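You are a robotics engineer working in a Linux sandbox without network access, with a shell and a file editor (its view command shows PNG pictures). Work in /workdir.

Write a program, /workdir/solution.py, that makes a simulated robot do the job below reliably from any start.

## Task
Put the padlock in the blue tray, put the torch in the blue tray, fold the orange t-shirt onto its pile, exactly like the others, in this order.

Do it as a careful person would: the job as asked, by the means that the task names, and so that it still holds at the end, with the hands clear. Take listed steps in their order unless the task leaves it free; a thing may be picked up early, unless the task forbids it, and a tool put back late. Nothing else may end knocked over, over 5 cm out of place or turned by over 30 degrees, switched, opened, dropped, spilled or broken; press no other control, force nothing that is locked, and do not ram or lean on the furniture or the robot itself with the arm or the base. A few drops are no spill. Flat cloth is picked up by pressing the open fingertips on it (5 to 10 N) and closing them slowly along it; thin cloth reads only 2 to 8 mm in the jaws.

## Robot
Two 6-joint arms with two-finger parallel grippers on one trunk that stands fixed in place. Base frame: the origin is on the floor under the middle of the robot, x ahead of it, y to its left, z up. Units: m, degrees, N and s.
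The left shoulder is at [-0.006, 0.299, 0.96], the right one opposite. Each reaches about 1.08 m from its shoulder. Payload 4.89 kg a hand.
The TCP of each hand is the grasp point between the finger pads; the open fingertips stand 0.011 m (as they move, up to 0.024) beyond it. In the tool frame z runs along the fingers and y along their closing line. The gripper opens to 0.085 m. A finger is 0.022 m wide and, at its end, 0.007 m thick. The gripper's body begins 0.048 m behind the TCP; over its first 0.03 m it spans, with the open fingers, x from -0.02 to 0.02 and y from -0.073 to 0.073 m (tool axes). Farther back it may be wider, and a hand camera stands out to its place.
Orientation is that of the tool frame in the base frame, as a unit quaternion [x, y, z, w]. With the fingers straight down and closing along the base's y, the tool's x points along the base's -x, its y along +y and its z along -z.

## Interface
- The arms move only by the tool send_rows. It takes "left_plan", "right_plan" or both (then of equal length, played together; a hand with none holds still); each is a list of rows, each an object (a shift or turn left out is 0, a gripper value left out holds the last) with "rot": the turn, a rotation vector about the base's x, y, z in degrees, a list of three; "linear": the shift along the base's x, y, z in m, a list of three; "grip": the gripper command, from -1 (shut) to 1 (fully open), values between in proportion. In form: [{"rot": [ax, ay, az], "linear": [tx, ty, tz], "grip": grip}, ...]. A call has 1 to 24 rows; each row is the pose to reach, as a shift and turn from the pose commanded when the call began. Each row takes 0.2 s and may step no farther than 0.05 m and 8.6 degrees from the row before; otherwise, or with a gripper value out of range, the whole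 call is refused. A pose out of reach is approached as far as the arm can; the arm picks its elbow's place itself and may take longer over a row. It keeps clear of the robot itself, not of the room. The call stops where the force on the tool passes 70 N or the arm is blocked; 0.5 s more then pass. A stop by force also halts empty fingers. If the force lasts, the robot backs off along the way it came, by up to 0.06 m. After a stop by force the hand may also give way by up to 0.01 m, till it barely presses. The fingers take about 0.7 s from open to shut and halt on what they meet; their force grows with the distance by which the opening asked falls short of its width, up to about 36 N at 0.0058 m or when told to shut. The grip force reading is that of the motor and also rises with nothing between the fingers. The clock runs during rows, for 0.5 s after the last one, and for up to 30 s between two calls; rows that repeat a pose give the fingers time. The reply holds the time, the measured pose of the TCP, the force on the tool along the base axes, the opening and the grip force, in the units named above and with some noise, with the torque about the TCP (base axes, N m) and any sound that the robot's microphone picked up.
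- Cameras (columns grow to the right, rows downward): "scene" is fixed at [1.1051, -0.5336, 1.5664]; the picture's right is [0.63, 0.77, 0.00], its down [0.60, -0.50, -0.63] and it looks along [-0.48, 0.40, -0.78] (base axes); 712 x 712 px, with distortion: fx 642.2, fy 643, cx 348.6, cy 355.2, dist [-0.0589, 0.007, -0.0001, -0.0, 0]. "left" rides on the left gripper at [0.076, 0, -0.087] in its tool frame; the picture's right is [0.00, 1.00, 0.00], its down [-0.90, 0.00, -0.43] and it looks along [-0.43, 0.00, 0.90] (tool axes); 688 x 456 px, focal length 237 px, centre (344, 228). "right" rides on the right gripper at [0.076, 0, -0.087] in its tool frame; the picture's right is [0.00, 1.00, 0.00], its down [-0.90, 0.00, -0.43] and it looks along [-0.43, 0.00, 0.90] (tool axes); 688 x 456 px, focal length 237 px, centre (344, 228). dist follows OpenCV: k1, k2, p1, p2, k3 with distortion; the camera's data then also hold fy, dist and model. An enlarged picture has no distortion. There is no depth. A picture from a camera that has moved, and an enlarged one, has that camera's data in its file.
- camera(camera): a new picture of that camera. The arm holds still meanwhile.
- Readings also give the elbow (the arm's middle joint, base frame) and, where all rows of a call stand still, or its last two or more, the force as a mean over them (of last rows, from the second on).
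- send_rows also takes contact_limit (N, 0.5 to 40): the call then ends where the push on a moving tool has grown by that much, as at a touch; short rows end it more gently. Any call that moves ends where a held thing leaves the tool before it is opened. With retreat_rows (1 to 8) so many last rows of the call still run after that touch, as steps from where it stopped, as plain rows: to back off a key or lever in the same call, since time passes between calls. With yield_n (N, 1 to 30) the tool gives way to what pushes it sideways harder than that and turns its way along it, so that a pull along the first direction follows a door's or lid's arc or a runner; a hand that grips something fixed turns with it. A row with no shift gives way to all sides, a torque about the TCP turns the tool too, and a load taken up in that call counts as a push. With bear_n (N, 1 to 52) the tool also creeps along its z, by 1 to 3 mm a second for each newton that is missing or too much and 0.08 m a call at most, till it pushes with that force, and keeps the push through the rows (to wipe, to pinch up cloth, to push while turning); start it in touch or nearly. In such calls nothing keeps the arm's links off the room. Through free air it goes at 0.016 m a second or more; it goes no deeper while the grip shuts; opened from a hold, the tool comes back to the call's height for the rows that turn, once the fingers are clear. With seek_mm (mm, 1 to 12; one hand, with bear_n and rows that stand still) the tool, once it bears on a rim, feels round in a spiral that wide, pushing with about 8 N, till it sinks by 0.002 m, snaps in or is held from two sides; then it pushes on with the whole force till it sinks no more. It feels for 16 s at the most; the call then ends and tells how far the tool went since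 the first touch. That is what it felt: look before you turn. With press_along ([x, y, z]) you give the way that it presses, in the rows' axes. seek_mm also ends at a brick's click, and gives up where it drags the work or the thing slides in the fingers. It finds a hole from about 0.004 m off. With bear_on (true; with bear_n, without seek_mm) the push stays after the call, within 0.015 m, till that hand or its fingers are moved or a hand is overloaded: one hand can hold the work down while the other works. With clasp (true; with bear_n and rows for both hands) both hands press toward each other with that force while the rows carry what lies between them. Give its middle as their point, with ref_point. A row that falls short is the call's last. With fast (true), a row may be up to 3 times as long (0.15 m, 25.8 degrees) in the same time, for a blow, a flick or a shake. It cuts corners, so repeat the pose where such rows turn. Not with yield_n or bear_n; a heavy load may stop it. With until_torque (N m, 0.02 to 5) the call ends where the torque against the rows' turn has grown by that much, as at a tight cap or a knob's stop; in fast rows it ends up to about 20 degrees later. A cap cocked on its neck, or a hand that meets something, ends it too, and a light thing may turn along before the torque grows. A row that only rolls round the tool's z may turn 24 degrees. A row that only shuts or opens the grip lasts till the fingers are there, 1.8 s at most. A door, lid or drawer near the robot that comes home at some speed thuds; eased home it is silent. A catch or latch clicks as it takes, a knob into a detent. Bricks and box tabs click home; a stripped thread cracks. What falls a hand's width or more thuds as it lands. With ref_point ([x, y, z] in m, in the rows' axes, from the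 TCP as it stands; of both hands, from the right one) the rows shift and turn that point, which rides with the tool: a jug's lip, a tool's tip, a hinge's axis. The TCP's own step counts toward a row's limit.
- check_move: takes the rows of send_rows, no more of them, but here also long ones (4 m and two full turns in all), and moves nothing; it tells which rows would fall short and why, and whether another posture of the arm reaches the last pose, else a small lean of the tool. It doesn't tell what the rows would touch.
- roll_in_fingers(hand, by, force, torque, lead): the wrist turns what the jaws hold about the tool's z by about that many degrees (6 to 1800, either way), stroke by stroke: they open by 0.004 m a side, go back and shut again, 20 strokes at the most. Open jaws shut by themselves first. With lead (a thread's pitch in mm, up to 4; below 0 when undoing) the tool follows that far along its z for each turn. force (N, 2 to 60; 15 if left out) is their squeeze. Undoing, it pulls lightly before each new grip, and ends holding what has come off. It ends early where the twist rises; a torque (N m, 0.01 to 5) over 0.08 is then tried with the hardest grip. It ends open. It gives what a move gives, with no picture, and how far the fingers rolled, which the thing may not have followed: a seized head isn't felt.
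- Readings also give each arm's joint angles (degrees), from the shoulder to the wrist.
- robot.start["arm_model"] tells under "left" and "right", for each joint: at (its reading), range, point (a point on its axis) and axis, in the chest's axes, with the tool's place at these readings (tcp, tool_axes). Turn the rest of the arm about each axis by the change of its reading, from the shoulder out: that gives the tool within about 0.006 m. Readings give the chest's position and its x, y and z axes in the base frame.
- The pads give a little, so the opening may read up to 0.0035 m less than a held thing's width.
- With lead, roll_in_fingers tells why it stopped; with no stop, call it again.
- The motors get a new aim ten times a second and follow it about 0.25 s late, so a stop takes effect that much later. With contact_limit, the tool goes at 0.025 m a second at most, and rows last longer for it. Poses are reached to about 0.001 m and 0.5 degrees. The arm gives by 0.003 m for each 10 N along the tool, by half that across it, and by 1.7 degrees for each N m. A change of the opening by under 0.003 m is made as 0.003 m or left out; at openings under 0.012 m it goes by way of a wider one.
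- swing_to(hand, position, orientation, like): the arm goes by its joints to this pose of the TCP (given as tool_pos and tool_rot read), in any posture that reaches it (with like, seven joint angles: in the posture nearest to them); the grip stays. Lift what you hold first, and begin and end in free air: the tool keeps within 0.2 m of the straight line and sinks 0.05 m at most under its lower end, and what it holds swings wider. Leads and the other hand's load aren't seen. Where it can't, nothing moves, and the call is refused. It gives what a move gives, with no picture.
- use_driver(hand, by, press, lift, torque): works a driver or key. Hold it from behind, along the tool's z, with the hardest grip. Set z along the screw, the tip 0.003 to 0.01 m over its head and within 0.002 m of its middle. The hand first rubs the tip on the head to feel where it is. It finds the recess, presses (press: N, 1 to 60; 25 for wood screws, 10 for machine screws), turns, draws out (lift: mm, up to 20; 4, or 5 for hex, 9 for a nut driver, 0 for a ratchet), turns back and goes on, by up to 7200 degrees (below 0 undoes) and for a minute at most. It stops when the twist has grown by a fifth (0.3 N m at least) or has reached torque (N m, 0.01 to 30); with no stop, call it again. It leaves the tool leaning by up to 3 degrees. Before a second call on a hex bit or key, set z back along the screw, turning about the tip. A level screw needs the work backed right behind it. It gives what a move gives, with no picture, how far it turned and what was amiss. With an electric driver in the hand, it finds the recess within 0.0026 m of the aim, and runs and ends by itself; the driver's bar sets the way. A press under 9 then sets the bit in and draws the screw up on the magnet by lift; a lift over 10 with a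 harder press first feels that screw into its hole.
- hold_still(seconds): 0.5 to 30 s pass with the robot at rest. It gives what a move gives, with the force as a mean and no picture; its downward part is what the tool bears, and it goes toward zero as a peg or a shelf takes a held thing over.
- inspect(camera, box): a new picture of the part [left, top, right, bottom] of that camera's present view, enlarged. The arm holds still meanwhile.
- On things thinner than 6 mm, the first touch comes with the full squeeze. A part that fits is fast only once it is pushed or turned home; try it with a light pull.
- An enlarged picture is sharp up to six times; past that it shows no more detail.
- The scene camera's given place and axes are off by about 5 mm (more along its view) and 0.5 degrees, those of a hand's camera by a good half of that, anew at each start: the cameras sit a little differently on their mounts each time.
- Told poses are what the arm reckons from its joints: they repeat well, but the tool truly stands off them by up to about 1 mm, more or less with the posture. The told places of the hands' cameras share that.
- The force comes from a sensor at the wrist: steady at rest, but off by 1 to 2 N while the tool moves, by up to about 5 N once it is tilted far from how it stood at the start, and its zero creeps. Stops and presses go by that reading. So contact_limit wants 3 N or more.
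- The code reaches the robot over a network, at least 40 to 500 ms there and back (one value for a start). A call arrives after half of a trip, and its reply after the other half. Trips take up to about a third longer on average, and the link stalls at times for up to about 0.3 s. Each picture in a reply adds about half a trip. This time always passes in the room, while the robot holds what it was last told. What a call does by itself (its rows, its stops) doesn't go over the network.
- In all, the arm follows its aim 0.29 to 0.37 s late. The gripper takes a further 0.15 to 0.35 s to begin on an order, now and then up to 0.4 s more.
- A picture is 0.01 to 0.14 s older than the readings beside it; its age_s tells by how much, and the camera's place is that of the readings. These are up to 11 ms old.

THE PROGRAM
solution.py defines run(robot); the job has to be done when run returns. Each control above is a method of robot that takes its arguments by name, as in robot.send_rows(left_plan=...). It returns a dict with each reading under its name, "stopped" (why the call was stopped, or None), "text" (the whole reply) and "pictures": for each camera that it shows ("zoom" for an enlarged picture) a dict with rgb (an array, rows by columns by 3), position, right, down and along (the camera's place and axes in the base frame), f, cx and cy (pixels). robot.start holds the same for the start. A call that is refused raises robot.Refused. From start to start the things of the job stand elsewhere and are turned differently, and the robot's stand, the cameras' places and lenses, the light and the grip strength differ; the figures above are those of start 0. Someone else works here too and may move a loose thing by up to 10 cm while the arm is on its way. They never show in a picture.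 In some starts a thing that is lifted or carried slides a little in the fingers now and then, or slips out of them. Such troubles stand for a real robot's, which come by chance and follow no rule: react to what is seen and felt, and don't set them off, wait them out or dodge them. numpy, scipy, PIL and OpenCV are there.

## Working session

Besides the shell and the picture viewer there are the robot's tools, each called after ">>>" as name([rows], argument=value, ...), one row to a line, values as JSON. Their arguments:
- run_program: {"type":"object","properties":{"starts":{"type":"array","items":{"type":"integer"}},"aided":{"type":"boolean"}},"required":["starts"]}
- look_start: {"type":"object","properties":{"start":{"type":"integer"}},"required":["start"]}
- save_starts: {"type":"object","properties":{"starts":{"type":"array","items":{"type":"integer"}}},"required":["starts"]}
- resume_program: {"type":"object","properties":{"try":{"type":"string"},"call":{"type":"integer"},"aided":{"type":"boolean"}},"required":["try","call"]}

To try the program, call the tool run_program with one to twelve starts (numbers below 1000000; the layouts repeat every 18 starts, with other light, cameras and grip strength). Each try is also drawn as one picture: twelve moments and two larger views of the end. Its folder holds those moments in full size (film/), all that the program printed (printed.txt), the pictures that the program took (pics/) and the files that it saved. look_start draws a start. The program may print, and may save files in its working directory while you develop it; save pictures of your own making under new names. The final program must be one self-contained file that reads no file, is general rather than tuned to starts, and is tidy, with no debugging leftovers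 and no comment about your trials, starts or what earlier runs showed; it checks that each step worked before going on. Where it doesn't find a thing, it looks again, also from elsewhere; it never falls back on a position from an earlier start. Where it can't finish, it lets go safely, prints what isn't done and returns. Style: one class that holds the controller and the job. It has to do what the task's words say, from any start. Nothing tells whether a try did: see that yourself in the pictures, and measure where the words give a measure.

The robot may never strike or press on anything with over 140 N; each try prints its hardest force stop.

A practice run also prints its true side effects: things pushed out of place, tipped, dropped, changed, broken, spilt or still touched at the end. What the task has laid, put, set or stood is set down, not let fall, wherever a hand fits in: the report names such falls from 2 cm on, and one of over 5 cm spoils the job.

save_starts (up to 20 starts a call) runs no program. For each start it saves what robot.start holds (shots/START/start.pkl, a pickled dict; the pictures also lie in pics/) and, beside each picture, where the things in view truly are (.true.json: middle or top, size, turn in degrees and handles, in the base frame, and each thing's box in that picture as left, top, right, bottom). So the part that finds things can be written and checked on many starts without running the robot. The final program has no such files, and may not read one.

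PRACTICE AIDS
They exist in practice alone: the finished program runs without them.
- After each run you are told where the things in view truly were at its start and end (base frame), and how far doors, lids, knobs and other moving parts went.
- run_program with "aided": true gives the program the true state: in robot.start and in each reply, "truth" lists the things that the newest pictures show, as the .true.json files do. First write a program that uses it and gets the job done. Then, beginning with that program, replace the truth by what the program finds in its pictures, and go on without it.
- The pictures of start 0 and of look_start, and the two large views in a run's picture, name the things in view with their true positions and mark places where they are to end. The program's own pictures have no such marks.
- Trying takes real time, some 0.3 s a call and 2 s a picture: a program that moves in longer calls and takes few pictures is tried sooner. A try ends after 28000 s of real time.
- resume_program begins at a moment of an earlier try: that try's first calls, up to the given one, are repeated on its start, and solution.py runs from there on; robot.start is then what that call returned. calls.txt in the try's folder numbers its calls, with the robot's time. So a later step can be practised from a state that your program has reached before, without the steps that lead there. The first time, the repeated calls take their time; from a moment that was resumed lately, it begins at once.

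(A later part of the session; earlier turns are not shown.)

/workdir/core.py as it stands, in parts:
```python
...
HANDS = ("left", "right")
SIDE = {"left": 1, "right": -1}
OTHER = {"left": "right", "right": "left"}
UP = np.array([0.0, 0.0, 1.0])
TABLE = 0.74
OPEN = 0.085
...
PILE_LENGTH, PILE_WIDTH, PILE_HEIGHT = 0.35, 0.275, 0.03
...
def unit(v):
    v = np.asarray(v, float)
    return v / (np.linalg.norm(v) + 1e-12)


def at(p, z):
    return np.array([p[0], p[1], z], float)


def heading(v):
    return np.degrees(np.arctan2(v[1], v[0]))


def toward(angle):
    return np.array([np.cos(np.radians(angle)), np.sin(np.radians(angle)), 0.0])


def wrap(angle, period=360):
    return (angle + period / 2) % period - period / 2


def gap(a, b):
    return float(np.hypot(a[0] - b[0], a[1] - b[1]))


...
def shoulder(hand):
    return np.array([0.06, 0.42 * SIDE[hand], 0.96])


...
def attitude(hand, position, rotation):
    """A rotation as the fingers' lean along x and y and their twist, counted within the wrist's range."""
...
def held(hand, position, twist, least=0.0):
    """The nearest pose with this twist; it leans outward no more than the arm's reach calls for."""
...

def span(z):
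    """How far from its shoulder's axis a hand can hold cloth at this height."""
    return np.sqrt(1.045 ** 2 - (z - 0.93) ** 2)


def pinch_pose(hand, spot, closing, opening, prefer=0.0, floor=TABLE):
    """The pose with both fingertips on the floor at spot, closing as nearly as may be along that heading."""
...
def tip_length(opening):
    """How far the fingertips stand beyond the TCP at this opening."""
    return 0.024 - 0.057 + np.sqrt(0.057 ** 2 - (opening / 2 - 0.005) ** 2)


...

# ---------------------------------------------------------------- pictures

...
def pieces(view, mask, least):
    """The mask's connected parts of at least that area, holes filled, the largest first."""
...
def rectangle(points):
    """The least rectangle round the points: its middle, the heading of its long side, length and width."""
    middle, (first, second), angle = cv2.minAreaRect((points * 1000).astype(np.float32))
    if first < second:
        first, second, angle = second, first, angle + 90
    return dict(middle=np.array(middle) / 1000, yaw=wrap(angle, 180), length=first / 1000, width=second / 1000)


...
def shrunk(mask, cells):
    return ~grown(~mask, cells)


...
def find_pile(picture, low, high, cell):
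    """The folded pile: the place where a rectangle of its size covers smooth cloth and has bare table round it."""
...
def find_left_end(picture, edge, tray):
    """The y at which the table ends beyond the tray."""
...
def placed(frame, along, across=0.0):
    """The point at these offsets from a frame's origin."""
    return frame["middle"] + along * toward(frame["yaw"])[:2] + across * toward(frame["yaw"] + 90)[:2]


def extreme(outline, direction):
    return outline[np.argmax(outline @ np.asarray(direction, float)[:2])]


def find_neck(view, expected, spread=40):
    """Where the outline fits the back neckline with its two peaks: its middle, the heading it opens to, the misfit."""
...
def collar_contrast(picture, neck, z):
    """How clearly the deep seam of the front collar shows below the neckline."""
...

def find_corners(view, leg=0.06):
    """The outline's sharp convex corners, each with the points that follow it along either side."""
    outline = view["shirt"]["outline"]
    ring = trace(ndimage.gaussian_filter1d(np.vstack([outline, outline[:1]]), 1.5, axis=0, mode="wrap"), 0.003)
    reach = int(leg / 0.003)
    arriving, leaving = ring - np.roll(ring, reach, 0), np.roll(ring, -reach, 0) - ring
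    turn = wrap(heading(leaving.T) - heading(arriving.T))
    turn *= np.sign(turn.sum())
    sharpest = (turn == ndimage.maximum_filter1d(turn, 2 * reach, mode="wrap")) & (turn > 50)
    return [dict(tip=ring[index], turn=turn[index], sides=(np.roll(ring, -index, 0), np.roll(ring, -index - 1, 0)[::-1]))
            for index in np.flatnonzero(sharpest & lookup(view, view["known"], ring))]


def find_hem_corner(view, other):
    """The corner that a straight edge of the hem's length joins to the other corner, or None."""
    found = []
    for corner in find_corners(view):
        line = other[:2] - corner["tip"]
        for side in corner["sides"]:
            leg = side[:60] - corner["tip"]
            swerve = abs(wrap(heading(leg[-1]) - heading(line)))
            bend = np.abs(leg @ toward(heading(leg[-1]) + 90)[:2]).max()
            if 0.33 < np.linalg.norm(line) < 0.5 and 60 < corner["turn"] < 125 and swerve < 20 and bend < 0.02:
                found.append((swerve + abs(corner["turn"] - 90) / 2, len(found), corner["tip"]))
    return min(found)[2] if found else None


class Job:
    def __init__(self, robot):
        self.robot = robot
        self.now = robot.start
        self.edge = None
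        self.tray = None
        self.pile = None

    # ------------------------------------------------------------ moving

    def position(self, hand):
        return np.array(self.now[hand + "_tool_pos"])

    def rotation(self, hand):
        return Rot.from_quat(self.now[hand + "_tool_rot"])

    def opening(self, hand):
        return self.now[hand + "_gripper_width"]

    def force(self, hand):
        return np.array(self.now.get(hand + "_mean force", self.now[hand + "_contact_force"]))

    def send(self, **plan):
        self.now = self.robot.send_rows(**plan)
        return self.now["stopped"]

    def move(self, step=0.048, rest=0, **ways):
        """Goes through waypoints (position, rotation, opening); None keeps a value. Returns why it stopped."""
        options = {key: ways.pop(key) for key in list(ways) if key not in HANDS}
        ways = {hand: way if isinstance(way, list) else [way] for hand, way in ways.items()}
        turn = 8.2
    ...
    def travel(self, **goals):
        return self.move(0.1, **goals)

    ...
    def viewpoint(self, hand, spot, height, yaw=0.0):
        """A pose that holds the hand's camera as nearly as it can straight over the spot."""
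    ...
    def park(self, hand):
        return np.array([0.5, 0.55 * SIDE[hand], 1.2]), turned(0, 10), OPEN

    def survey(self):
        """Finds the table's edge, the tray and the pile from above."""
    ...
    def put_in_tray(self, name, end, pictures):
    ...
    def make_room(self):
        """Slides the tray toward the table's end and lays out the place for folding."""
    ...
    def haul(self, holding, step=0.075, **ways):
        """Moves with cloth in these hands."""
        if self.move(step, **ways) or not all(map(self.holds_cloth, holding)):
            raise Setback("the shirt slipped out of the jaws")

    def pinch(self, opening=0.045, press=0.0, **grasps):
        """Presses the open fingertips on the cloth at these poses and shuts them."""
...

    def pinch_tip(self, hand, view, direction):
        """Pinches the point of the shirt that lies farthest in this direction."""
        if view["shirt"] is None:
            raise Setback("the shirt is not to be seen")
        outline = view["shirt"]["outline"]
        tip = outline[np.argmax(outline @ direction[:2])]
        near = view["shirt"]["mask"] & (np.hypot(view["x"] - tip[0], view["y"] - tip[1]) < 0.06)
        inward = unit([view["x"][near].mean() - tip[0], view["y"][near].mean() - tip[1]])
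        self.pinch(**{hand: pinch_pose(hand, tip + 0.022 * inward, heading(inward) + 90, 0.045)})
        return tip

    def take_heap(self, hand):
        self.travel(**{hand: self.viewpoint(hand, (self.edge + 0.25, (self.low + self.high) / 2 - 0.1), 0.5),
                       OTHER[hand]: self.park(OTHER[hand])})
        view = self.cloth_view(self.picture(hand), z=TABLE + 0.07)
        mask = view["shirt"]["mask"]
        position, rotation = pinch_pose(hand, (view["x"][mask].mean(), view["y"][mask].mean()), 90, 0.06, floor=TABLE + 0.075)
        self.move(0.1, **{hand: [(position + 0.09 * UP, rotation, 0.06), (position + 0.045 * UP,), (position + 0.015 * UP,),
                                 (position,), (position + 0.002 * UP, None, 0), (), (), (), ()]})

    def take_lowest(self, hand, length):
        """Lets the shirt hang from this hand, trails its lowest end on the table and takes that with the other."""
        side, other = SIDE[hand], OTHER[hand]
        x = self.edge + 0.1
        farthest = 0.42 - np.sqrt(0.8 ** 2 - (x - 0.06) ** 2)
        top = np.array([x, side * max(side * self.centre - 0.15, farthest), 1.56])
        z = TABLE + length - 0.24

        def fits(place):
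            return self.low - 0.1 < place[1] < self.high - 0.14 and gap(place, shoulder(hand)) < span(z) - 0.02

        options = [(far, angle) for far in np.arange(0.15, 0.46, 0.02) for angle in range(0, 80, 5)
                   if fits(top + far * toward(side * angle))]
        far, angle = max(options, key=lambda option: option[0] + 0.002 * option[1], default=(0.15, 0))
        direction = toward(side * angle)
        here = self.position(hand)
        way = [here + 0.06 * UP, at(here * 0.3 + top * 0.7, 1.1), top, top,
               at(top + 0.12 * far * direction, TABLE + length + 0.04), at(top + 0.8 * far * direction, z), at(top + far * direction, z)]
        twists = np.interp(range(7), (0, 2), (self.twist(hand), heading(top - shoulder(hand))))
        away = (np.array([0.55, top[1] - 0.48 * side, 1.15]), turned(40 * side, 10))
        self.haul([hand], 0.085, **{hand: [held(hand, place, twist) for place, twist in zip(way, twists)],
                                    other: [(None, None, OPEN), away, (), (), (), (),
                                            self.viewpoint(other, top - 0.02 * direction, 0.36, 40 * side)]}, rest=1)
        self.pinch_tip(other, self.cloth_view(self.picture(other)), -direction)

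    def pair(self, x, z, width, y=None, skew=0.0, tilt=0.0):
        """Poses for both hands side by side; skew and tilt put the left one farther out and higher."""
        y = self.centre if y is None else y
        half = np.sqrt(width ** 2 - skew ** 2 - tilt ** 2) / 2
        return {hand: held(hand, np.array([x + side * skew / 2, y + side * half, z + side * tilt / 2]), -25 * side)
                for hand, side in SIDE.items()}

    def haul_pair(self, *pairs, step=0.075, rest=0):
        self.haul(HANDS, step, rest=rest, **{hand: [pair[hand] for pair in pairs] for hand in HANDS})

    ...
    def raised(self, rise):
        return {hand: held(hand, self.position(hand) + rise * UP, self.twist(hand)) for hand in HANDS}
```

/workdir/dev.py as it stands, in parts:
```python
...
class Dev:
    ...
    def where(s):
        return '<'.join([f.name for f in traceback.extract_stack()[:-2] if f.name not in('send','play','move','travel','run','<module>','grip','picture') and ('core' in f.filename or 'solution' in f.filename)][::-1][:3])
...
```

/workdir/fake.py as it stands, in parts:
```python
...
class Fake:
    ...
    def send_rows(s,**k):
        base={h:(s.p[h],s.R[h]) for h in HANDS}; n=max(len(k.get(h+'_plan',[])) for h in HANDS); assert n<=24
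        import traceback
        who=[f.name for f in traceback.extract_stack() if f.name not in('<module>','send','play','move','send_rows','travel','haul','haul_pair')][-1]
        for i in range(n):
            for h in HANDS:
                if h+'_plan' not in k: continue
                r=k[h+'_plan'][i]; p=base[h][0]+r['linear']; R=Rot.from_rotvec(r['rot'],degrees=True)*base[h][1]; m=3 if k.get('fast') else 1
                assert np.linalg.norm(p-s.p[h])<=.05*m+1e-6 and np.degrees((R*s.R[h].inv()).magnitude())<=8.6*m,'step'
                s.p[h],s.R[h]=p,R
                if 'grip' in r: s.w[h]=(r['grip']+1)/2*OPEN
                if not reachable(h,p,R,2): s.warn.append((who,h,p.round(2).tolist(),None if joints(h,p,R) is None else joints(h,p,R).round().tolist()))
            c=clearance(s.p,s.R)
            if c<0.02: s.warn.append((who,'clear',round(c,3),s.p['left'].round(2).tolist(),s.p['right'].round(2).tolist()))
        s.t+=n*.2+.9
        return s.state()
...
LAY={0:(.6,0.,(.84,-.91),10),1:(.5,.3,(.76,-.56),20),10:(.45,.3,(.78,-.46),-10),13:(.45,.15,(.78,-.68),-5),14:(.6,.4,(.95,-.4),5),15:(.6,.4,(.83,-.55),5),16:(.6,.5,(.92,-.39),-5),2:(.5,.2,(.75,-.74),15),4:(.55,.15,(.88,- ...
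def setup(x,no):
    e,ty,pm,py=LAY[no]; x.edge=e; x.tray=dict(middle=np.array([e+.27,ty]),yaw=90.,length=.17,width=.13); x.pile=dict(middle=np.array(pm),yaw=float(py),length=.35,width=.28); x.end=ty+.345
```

View /workdir/view/a.png

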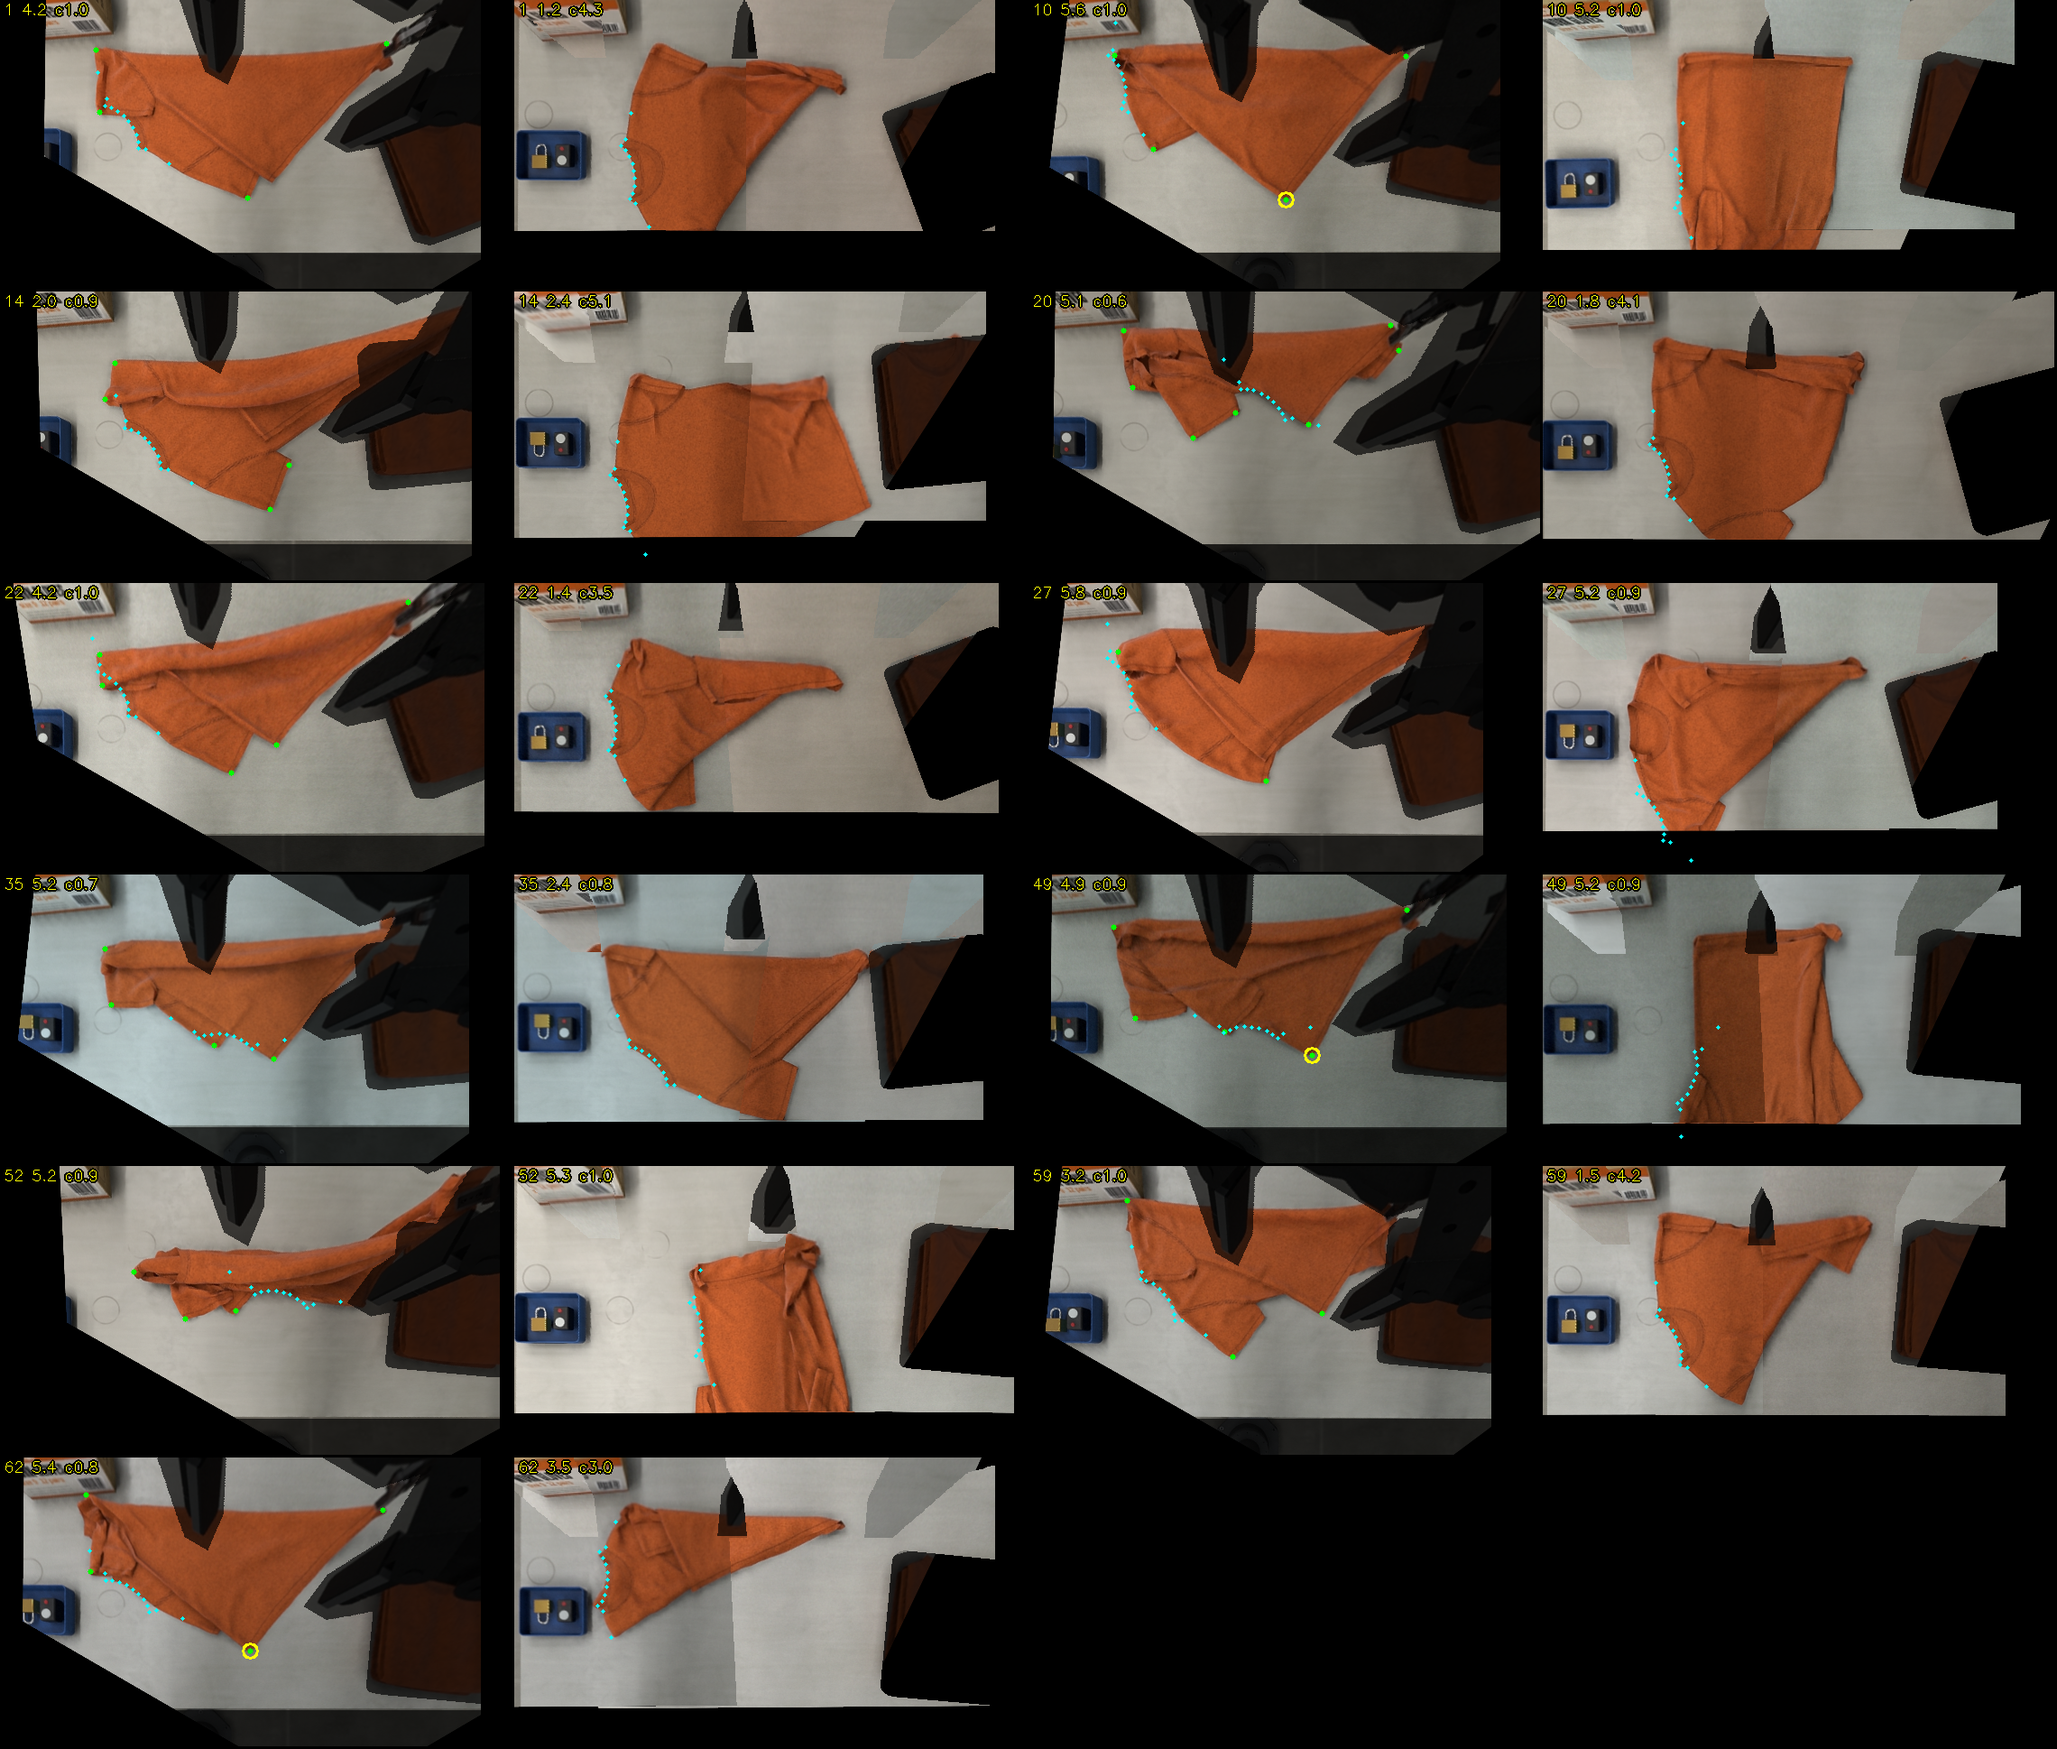

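```bash
cd /workdir && python3 - <<'E'
s=open('core.py').read()
s=s.replace('def find_corners(view, leg=0.06):','def find_corners(view, leg=0.036):')
s=s.replace('leg = side[:60] - corner["tip"]','leg = side[:42] - corner["tip"]')
s=s.replace('if 0.33 < np.linalg.norm(line) < 0.5 and 60 < corner["turn"] < 125 and swerve < 20 and bend < 0.02:','if 0.26 < np.linalg.norm(line) < 0.5 and 55 < corner["turn"] < 125 and swerve < 20 and bend < 0.012:')
s=s.replace('''    return min(found)[2] if found else None

''','''    return min(found)[2] if found else None


def inward_at(view, spot, radius=0.06):
    """The direction in which the cloth lies from a point of its outline."""
    near = view["shirt"]["mask"] & (np.hypot(view["x"] - spot[0], view["y"] - spot[1]) < radius)
    return unit([view["x"][near].mean() - spot[0], view["y"][near].mean() - spot[1]])


def nearest_on(outline, spot):
    return outline[np.argmin(np.linalg.norm(outline - spot, axis=1))]


def in_frame(frame, points):
    return (points - frame["middle"]) @ np.array([toward(frame["yaw"])[:2], toward(frame["yaw"] + 90)[:2]]).T


def side_of(outline, frame, side, stations):
    """How far the outline reaches to this side of a frame's axis, at these stations along it."""
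    along, across = in_frame(frame, outline).T
    near = np.abs(along - np.asarray(stations)[:, None]) < 0.008
    return side * np.where(near, side * across, -np.inf).max(axis=1)


def far_edge(outline):
    """The frame of the straight edge on the far side of a shirt that lies along y; it points to the left."""
    right, left = extreme(outline, (1, -1)), extreme(outline, (1, 1))
    frame = dict(middle=(left + right) / 2, yaw=heading(left - right))
    stations = np.linspace(-0.42, 0.42, 15) * gap(left, right)
    slope, offset = np.polyfit(stations, side_of(outline, frame, -1, stations), 1)
    return dict(middle=placed(frame, 0, offset), yaw=frame["yaw"] + np.degrees(slope))

''')
s=s.replace('''def span(z):''','''def tips_at(hand, spot, twist, least=0.0):
    """The pose that holds the shut fingertips at spot."""
    rotation = held(hand, spot + 0.02 * UP, twist, least)[1]
    lean = np.degrees(np.arccos(-rotation.apply(UP)[2]))
    return held(hand, spot - tip_length(0) * rotation.apply(UP), twist, lean)


def span(z):''')
a=s.index('    def pinch_tip'); b=s.index('    def take_heap')
s=s[:a]+'''    def tip_grasp(self, hand, view, tip, prefer=0.0, floor=TABLE):
        """The pose for pinching a point of the outline, just inside it."""
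        inward = inward_at(view, tip)
        return pinch_pose(hand, tip + 0.022 * inward, heading(inward) + 90, 0.045, prefer, floor)

'''+s[b:]
s=s.replace('''        self.pinch_tip(other, self.cloth_view(self.picture(other)), -direction)
''','''        view = self.cloth_view(self.picture(other))
        self.pinch(**{other: self.tip_grasp(other, view, extreme(view["shirt"]["outline"], -direction))})
''')
a=s.index('    def pair('); b=s.index('    def haul_pair')
s=s[:a]+'''    def pair(self, x, z, width, y=None):
        """Poses for both hands side by side, as far out as both reach; they turn with the line between them."""
        y = self.centre if y is None else y
        x = min(x, 0.06 + np.sqrt(span(z) ** 2 - (abs(0.42 - width / 2) + abs(y)) ** 2))
        turn = wrap(90 - heading(self.position("left") - self.position("right")))
        return {hand: held(hand, np.array([x, y + side * width / 2, z]), np.clip(self.twist(hand) + turn, -100, 100))
                for hand, side in SIDE.items()}

'''+s[b:]
s+='''
    def tips(self, hand):
        return self.position(hand) + tip_length(0) * self.rotation(hand).apply(UP)

    def letting_go(self, hand):
        """Waypoints that open the jaws a little and draw them out of the cloth."""
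        back = self.position(hand) - 0.03 * self.rotation(hand).apply(UP) + 0.01 * UP
        return [(None, None, 0.035), (back,), (held(hand, back + 0.06 * UP, self.twist(hand)) + (OPEN,))]

    def look_down(self, y=None):
        """Lets go with both hands and maps the shirt from above."""
        y = self.centre if y is None else y
        self.travel(**{hand: (self.letting_go(hand) if self.opening(hand) < 0.03 else [(), (), ()])
                       + [self.viewpoint(hand, (self.edge + 0.25, y + 0.19 * side), 0.48, 90 * side)]
                       for hand, side in SIDE.items()}, rest=1)
        pictures = {hand: self.picture(hand) for hand in HANDS}
        return dict(self.cloth_view(*pictures.values()), pictures=pictures)

    def take_hem(self):
        """Lays the shirt out between the hands; the left lets go and takes the hem's other corner if that shows."""
        edge = self.edge
        self.haul_pair(self.raised(0.05), self.pair(edge + 0.03, 1.3, 0.62), rest=1)
        width = self.stretch(0.84) - 0.02
        far = self.pair(edge + 0.5, 0.85, width)["left"][0][0]
        self.haul_pair(self.pair(edge - 0.02, 1.2, width), self.pair(far, 0.81 + 2 * max(0, edge + 0.48 - far), width))
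        here, twist = self.position("left"), self.twist("left")
        self.travel(left=[held("left", at(here - (0, 0.02, 0), 0.8), twist), (None, None, OPEN), held("left", at(here, 1.0), twist),
                          self.viewpoint("left", (edge + 0.19, self.centre - 0.03), 0.5)], rest=1)
        view = self.cloth_view(self.picture("left"))
        corner = find_hem_corner(view, self.tips("right"))
        if corner is not None:
            self.pinch(left=self.tip_grasp("left", view, corner, -20))
        return corner is not None

    def take_side(self):
        """From the hem's corners: trails the shoulders onto the table and takes the left one with the right hand."""
        edge, y = self.edge, np.clip(self.centre, -0.3, 0.1)
        left, right = self.position("left"), self.position("right")
        width = np.clip(np.linalg.norm(left - right) - 0.04, 0.25, 0.4)
        opened = right + width * unit(unit(left - right) + (0, 0.5, 1.0))
        self.haul(HANDS, left=[(left + 0.04 * UP,), held("left", opened, self.twist("left"))], right=[(), ()])
        self.haul_pair(self.pair(edge + 0.15, 1.3, width, y), self.pair(edge - 0.03, 1.42, width, y), rest=1)
        width = self.stretch(0.52) - 0.01
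        far = self.pair(edge + 0.55, 1.2, width, y)["left"][0][0]
        z = TABLE + 0.34 + 0.95 * (edge + 0.55 - far)
        self.haul_pair(self.pair(edge - 0.04, z + 0.04, width, y), self.pair(far, z, width, y))
        here = self.position("right")
        self.haul(["left"], left=[()], right=[(None, None, OPEN), held("right", here + (-0.15, -0.08, 0.05), self.twist("right")),
                                             self.viewpoint("right", (edge + 0.15, y - 0.02), 0.38)], rest=1)
        view = self.cloth_view(self.picture("right"))
        self.pinch(right=self.tip_grasp("right", view, extreme(view["shirt"]["outline"], (-1, 0.8)), -40))
        lifted = held("right", self.position("right") + 0.06 * UP, self.twist("right"))
        half = {hand: held(hand, place, self.twist(hand) + 30) for hand, place in (
            ("left", np.array([edge + 0.28, y + 0.26, 1.25])), ("right", np.array([edge + 0.05, y - 0.1, 1.08])))}
        self.haul_pair(dict(left=(), right=lifted), half, self.pair(edge - 0.02, 1.36, 0.54), rest=1)
        self.lay_out(self.stretch(0.78) - 0.012, edge + 0.52)

    def lay_out(self, width, far):
        """Draws the hanging shirt over the table's edge and flat onto the table, away from the robot."""
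        edge = self.edge
        far = self.pair(far, 0.79, width)["left"][0][0]
        self.haul_pair(self.pair(edge - 0.06, self.position("left")[2] - 0.04, width), self.pair(edge - 0.05, 1.12, width),
                       self.pair(edge + 0.12, 0.95, width), self.pair(far - 0.08, 0.83, width), self.pair(far, 0.79, width), rest=1)

    def turn_over(self, hem, shoulder_spot):
        """Takes the shirt at two points on its near side, lifts it and lays it out on its other face."""
        across = heading(hem - shoulder_spot) - 90
        self.pinch(left=pinch_pose("left", hem, across, 0.045, 90), right=pinch_pose("right", shoulder_spot, across, 0.045, -90))
        width = gap(hem, shoulder_spot)
        self.haul_pair(self.raised(0.06), self.pair(self.edge + 0.14, 1.1, width), self.pair(self.edge, 1.3, width))
        return width

    def carry_over(self, goals, arch=0.35, least=0.0):
        """Carries pinched cloth in an arch to these spots, so that it folds."""
        ways = {}
        for hand, goal in goals.items():
            start, twist = self.tips(hand), self.twist(hand)
            rise = arch * gap(start, goal)
            ways[hand] = [tips_at(hand, start + (goal - start) * share + rise * height * UP, twist, least * height)
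                          for share, height in ((0.04, 0.3), (0.2, 0.8), (0.5, 1), (0.8, 0.75), (0.95, 0.3), (1, 0))]
        self.haul(goals, 0.06, rest=1, **ways)
'''
open('core.py','w').write(s)
E
cat > solution.py <<'E'
import sys; sys.path.insert(0,'/workdir')
from dev import *
VAR={}
class X(Dev,Job):
    def rigid(x):
        pics=x.survey(); x.pile=find_pile(pics['right'],(0.4,-1.25),(1.25,0.2),0.005); left=pics['left']; pics=list(pics.values())
        for name,end in (('padlock',1),('torch',-1)):
            for k in range(5):
                try: x.put_in_tray(name,end,pics if k==0 else ()); break
                except Setback as e: x.say('SETBACK',e)
        x.end=find_left_end(left,x.edge,x.tray)
    def read(x,v):
        n=find_neck(v,-90); n['c']=collar_contrast(v['pictures']['right'],n,.745); x.say('NECK',n); return n
    def fold_line(x,v,n,expected):
        o=v['shirt']['outline']; F,N=extreme(o,(1,1)),extreme(o,(-1,1)); L=gap(F,N)
        d=expected-.0975+((L-expected)/2 if N[0]>x.edge+.02 else 0); x.say('HEM',F,N,L,d)
        hem=nearest_on(o,F+unit(N-F)*min(d,L-.03)); sh=nearest_on(o,placed(n,-.007,-.1375))
        u=unit(hem-sh); return hem-.018*u,sh+.018*u
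    def cloth(x):
        var=VAR.get(x.no,'B3'); e=x.edge
        x.take_heap('right'); x.take_lowest('right',.52); x.take_lowest('left',.72)
        for k in range(3):
            if k or var[1]=='3': x.take_lowest('right',.76)
            if x.take_hem(): break
            x.say('NOHEM')
        else: return
        x.take_side(); v=x.look_down(); expected=.455; front=None
        for k in range(4):
            n=x.read(v); o=v['shirt']['outline']
            if n['misfit']>.0046:
                x.say('NONECK'); a,b=extreme(o,(-1,1)),extreme(o,(-1,-1)); a=a+.022*inward_at(v,a); b=b+.022*inward_at(v,b)
                if min(a[0],b[0])<e+.03 or k>1: return
                x.lay_out(x.turn_over(a,b),e+.52); v=x.look_down(); front=None; continue
            front=n['c']>.02 if front is None else front
            x.say('FRONT',front); w=x.turn_over(*x.fold_line(v,n,expected))
            if front and var[0]=='P': x.lay_out(w,e+.58); return x.peel(w)
            x.lay_out(w,e+.45); v=x.look_down(); expected=.37
            if front: break
            front=True
        else: return
        x.side_fold(v); v=x.look_down(); v,far=x.shift(v)
        x.half(v,far,var[0]=='B')
    def side_fold(x,v):
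        n=x.read(v); o=v['shirt']['outline']; f=far_edge(o)
        un=in_frame(f,n['middle'])[1] if n['misfit']<.0046 else .1375
        W=np.clip(2*un,.265,.287); x.say('UN',un,W)
        top=in_frame(f,extreme(o,(1,-1)))[0]
        sl=nearest_on(o,placed(f,top+.06,max(min(un+.27,in_frame(f,np.array([x.edge+.04,x.centre-.25]))[1]),W+.06))); sl=sl+.018*inward_at(v,sl,.04)
        N=extreme(o,(-1,1)); hm=placed(dict(f,middle=N),-.018,-.03)
        spots=dict(left=hm,right=sl); goals={}
        x.pinch(**{h:pinch_pose(h,p,f['yaw']-90,.045,90*SIDE[h]) for h,p in spots.items()})
        for h,p in spots.items():
            a,b=in_frame(f,p); goals[h]=at(placed(f,a,2*W-b+.03),TABLE+.015); x.say('FLAP',h,b-W)
        x.carry_over(goals)
    def strip(x,v):
        o=v['shirt']['outline']; f=far_edge(o); a=in_frame(f,o)[:,0]; st=np.linspace(a.min()+.06,a.max()-.03,9)
        w=side_of(o,f,1,st); x.say('STRIP',f,'len',np.ptp(a).round(3),'near',w.round(3),'far',side_of(o,f,-1,st).round(3))
        return dict(middle=placed(f,(a.min()+a.max())/2,np.median(w)/2),yaw=f['yaw'],length=np.ptp(a),width=np.median(w))
    def shift(x,v):
        s=x.strip(v); o=v['shirt']['outline']
        def excess(m,far):
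            return max(gap(m+(.11 if h==far else -.11,.325*side if side>0 else -.295),shoulder(h))-1.02 for h in HANDS for side in (1,-1))
        far=min(HANDS,key=lambda h:excess(s['middle'],h))
        if excess(s['middle'],far)<0: return v,far
        opts=[(np.array([x.edge+.16,y]),h) for y in np.arange(x.low+.35,x.high-.36,.01) for h in HANDS]
        m,far=min(opts,key=lambda q:10*max(0,excess(*q))+abs(q[0][1]-s['middle'][1])); x.say('SHIFT',m-s['middle'],far,excess(m,far))
        t=dict(middle=m,yaw=90.); at_={'left':.27,'right':-.25}; off={h:side_of(o,s,1,[a])[0]-.012 for h,a in at_.items()}
        x.pinch(**{h:pinch_pose(h,placed(s,a,off[h]),s['yaw']-90,.045,90*SIDE[h],TABLE+.002) for h,a in at_.items()})
        x.haul(HANDS,.05,rest=1,**{h:[(x.position(h)+.015*UP,),tips_at(h,at(placed(t,a,off[h]),TABLE+.012),x.twist(h)+90-s['yaw'])] for h,a in at_.items()})
        return x.look_down(m[1]),far
    def half(x,v,far,hem):
        s=x.strip(v); o=v['shirt']['outline']; sg=1 if hem else -1; grasps={}; goals={}
        for h in HANDS:
            side=-1 if h==far else 1
            c=extreme(o,sg*toward(s['yaw'])+side*toward(s['yaw']+90)); p=placed(dict(s,middle=c),-.02*sg,-.028*side)
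            grasps[h]=pinch_pose(h,p,s['yaw']+90,.045,-90*SIDE[h],TABLE+.002)
            a,b=in_frame(s,p); goals[h]=at(placed(s,-a+sg*(.035 if hem else 0),b),TABLE+.025)
        x.travel(**{h:held(h,g[0]+.12*UP+[0,.03*SIDE[h],0],attitude(h,*g)[2],20) for h,g in grasps.items()})
        x.pinch(**grasps); x.carry_over(goals,least=20)
        x.transfer(x.look_down(s['middle'][1]),s['yaw']+(0 if hem else 180),s['yaw'])
    def peel(x,w):
        r=x.position('left')[0]
        x.haul_pair(x.pair(r-.1,.85,w),x.pair(r-.4,.83,w),x.pair(r-.53,.79,w),x.pair(r-.54,.78,w),step=.06,rest=1)
        v=x.look_down(); s=x.strip(v); x.read(v); o=v['shirt']['outline']; far='left' if x.centre>0 else 'right'
        a=-s['length']/2+.355; sp={h:placed(s,a,side_of(o,s,side,[a])[0]-.022*side) for h,side in ((far,-1),(OTHER[far],1))}
        g={h:pinch_pose(h,p,s['yaw'],.045,0,TABLE+.002) for h,p in sp.items()}
        x.travel(**{h:held(h,q[0]+.12*UP+[0,.03*SIDE[h],0],attitude(h,*q)[2],20) for h,q in g.items()})
        x.pinch(**g); d=toward(s['yaw'])
        x.haul(HANDS,.06,rest=1,**{h:[tips_at(h,at(p,TABLE+z)+t*d,x.twist(h),20) for t,z in ((0,.05),(-.1,.3),(-.15,.39),(-.12,.33),(.1,.12),(.22,.04),(.26,.02))] for h,p in sp.items()})
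        x.transfer(x.look_down(),s['yaw'],s['yaw']+180)
    def transfer(x,v,edge_heading,facing):
        o=v['shirt']['outline']; b=rectangle(o); x.say('PACKET',b)
        f=dict(middle=b['middle'],yaw=edge_heading+wrap(b['yaw']-edge_heading,90)); facing+=f['yaw']-edge_heading
        ext=side_of(o,dict(f,yaw=f['yaw']-90),1,[0])[0]; spot=placed(f,ext-.012)
        turn=wrap(x.pile['yaw']-facing); h='right'
        g=pinch_pose(h,spot,f['yaw'],.055,-turn/2,TABLE+.002)
        x.travel(left=x.park('left'),right=(g[0]+.15*UP,g[1],.055)); x.pinch(.055,right=g)
        tw=x.twist(h); d=toward(f['yaw']); p=x.pile; top=TABLE+PILE_HEIGHT
        way=[tips_at(h,at(spot,TABLE+z)-t*d,tw) for t,z in ((0,.05),(.1,.22),(.25,.34),(.3,.43))]
        way+=[tips_at(h,at(placed(p,.17),top+.39),tw+turn,20)]
        x.haul([h],.06,rest=2,right=way); x.picture('scene')
        x.haul([h],.05,rest=1,right=[tips_at(h,at(placed(p,t),top+z),tw+turn,l) for t,z,l in ((.17,.33,20),(.1,.26,25),(-.05,.11,30),(-.13,.04,35),(-.165,.018,35))])
        x.travel(right=x.letting_go(h)+[x.viewpoint(h,p['middle'],.45)],rest=1); x.picture(h)
def run(robot):
    x=X(robot); x.rigid(); x.make_room(); x.say('yc',x.centre,'edge',x.edge,x.low,x.high)
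    try: x.cloth()
    except Setback as e: x.say('SETBACK',e); print(e); x.picture('scene')
    except Exception: x.say(traceback.format_exc()); print(traceback.format_exc())
E
cat > dry.py <<'E'
import sys; sys.path.insert(0,'/workdir')
import os,time; os.chdir('/tmp')
from fake import *
import core, solution, dev, traceback
core.refit_tray=lambda p,t:t
solution.collar_contrast=lambda *a:.04
HALF=[(0,.025),(.042,.019),(.076,0),(.089,.016),(.208,.058),(.358,.168),(.285,.303),(.235,.283),(.235,.7)]
SH=np.array(HALF+[(-u,v) for u,v in HALF[:0:-1]])
def render(x,poly,lim=None):
    low=np.array((x.edge-.1,x.low-.3)); X,Y=np.meshgrid(np.arange(low[0],x.edge+.7,.0025),np.arange(low[1],x.high+.2,.0025),indexing='ij')
    m=cv2.fillPoly(np.zeros(X.shape,np.uint8),[np.rint((np.array(poly)-low)/.0025)[:,::-1].astype(np.int32)],1)>0
    v=dict(low=low,cell=.0025,x=X,y=Y,seen=X>x.edge); m&=v['seen']
    if lim: m&=lim(X,Y)
    v['known']=shrunk(v['seen'],4); v['shirt']=pieces(v,m,.004)[0]; return v
class Y(solution.X):
    def picture(s,c): return None
    def say(s,*a):
        if VERB and a and not str(a[0]).startswith('['): print(*a)
    def cloth_view(s,*a,**k):
        st=[f.name for f in traceback.extract_stack()]; e,c=s.edge,s.centre
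        if 'take_heap' in st: m=np.array([e+.3,s.low+.3]); return render(s,m+[(.1,.1),(.1,-.1),(-.1,-.1),(-.1,.1)])
        if 'take_lowest' in st:
            h=[h for h in HANDS if s.opening(h)<.02][0]; p=s.position(h)[:2]; t=np.array([e+.08,p[1]-.38*SIDE[h]]); return render(s,[t,p+(.05,0),p-(.05,0)])
        if 'take_hem' in st: r=s.tips('right')[:2]; return render(s,[r,r+.43*toward(145)[:2],r+(0,.72)])
        if 'take_side' in st: y=s.position('left')[1]; return render(s,[(e+.07,y+.02),(e+.07,y-.4),(e+.4,y-.4),(e+.4,y)])
        s.n+=1; var=solution.VAR[s.no]
        ts=lambda ax,y:np.column_stack([ax+SH[:,0],y-.35+SH[:,1]])
        if s.n==1: return render(s,ts(s.last-.215,c),lambda X,Y:X<s.last+.02)
        if var[0]=='P':
            if s.n==2: return render(s,ts(s.last+.135,c),lambda X,Y:abs(X-s.last-.135)<.1375)
            return render(s,ts(s.last,c+.26),lambda X,Y:(abs(X-s.last)<.1375)&(Y<c+.26))
        if s.n==2: s.ax=s.last-.1375; s.y=c; return render(s,ts(s.ax,c),lambda X,Y:X<s.last)
        if 'shift' in st: s.ax=s.last+.125; s.y=s.lasty-.01
        if 'half' in st: return render(s,ts(s.ax,s.y),lambda X,Y:(abs(X-s.ax)<.1375)&((Y<s.y)==(var[0]=='B')))
        return render(s,ts(s.ax,s.y),lambda X,Y:abs(X-s.ax)<.1375)
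    def look_down(s,*a):
        s.last,s.lasty=((s.tips('left')+s.tips('right'))/2)[:2]; return super().look_down(*a)
    def stretch(s,m): return super().stretch({.84:.76,.52:.44,.78:.63}[m])
VERB=len(sys.argv)>2
for no in (LAY if not VERB else [int(sys.argv[2])]):
    solution.VAR[no]=sys.argv[1]
    f=Fake(); x=Y(f); x.no=no; x.n=0; setup(x,no); x.make_room(); t=f.t; t0=time.process_time()
    try: x.cloth()
    except Setback as e: print('SB',e,[q.name for q in traceback.extract_tb(e.__traceback__)][1:])
    W={}
    for w in f.warn: W.setdefault((w[0],w[1]),w[2:])
    print(no,'e %.2f c %.2f'%(x.edge,x.centre),'t',round(f.t-t),'cpu %.1f'%(time.process_time()-t0),len(f.warn),W)
E
sed -i "s/'haul','haul_pair')/'haul','haul_pair','pinch','carry_over')/" fake.py; python3 dry.py B3 14; python3 dry.py B3
```

```text
     !! ['']
     !! ['']
     !! ['']
     !! ['']
     !! ['']
     !! ['']
     !! ['']
     !! ['']
     !! ['']
     !! ['']
     !! ['']
     !! ['']
     !! ['']
     !! ['']
     !! ['']
     !! ['']
     !! ['']
     !! ['']
     !! ['']
     !! ['']
     !! ['']
     !! ['']
     !! ['']
     !! ['']
     !! ['']
     !! ['']
     !! ['']
     !! ['']
     !! ['']
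     !! ['']
NECK {'middle': array([ 0.8635    , -0.18178049]), 'yaw': -90.0, 'misfit': 0.0009410537526030395, 'c': 0.04}
FRONT True
HEM [1.0975     0.49471951] [0.6275     0.49471951] 0.4700000000000002 0.3650000000000001
     !! ['']
     !! ['']
     !! ['']
     !! ['']
NECK {'middle': array([ 0.925     , -0.18178049]), 'yaw': -90.0, 'misfit': 0.0013733768082778437, 'c': 0.04}
UN 0.1374999999999999 0.2749999999999998
     !! ['']
FLAP left 0.06750000000000028
FLAP right 0.11435371355031904
     !! ['']
     !! ['']
STRIP {'middle': array([1.0625    , 0.16096951]), 'yaw': np.float64(90.0)} len 0.7 near [0.272 0.272 0.272 0.272 0.272 0.272 0.272 0.272 0.272] far [-0. -0. -0. -0. -0.  0.  0.  0.  0.]
SHIFT [-0.16625 -0.04   ] left 0.01446761683794695
     !! ['']
     !! ['']
     !! ['']
STRIP {'middle': array([0.89752486, 0.11971476]), 'yaw': np.float64(90.00012147131996)} len 0.7 near [0.273 0.273 0.273 0.273 0.273 0.273 0.273 0.273 0.273] far [0. 0. 0. 0. 0. 0. 0. 0. 0.]
     !! ['']
     !! ['']
     !! ['']
     !! ['']
PACKET {'middle': array([ 0.76125   , -0.07028049]), 'yaw': -90.0, 'length': 0.35, 'width': 0.2725}
     !! ['']
     !! ['']
     !! ['']
     !! ['']
     !! ['']
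14 e 0.60 c 0.14 t 139 cpu 0.5 4 {('half', 'clear'): (np.float64(0.008), [0.86, 0.31, 0.94], [0.65, 0.31, 0.95])}/workdir/core.py:127: RuntimeWarning: invalid value encountered in arccos
  lean = np.degrees(np.arccos(-rotation.apply(UP)[2]))
Traceback (most recent call last):
  File "/workdir/dry.py", line 43, in <module>
    try: x.cloth()
         ~~~~~~~^^
  File "/workdir/solution.py", line 41, in cloth
    x.side_fold(v); v=x.look_down(); v,far=x.shift(v)
    ~~~~~~~~~~~^^^
  File "/workdir/solution.py", line 54, in side_fold
    x.carry_over(goals)
    ~~~~~~~~~~~~^^^^^^^
  File "/workdir/core.py", line 930, in carry_over
    ways[hand] = [tips_at(hand, start + (goal - start) * share + rise * height * UP, twist, least * height)
                  ~~~~~~~^^^^^^^^^^^^^^^^^^^^^^^^^^^^^^^^^^^^^^^^^^^^^^^^^^^^^^^^^^^^^^^^^^^^^^^^^^^^^^^^^^
  File "/workdir/core.py", line 128, in tips_at
    return held(hand, spot - tip_length(0) * rotation.apply(UP), twist, lean)
  File "/workdir/core.py", line 113, in held
    leans = np.arange(least, 80, 4.0)
ValueError: arange: cannot compute length
```

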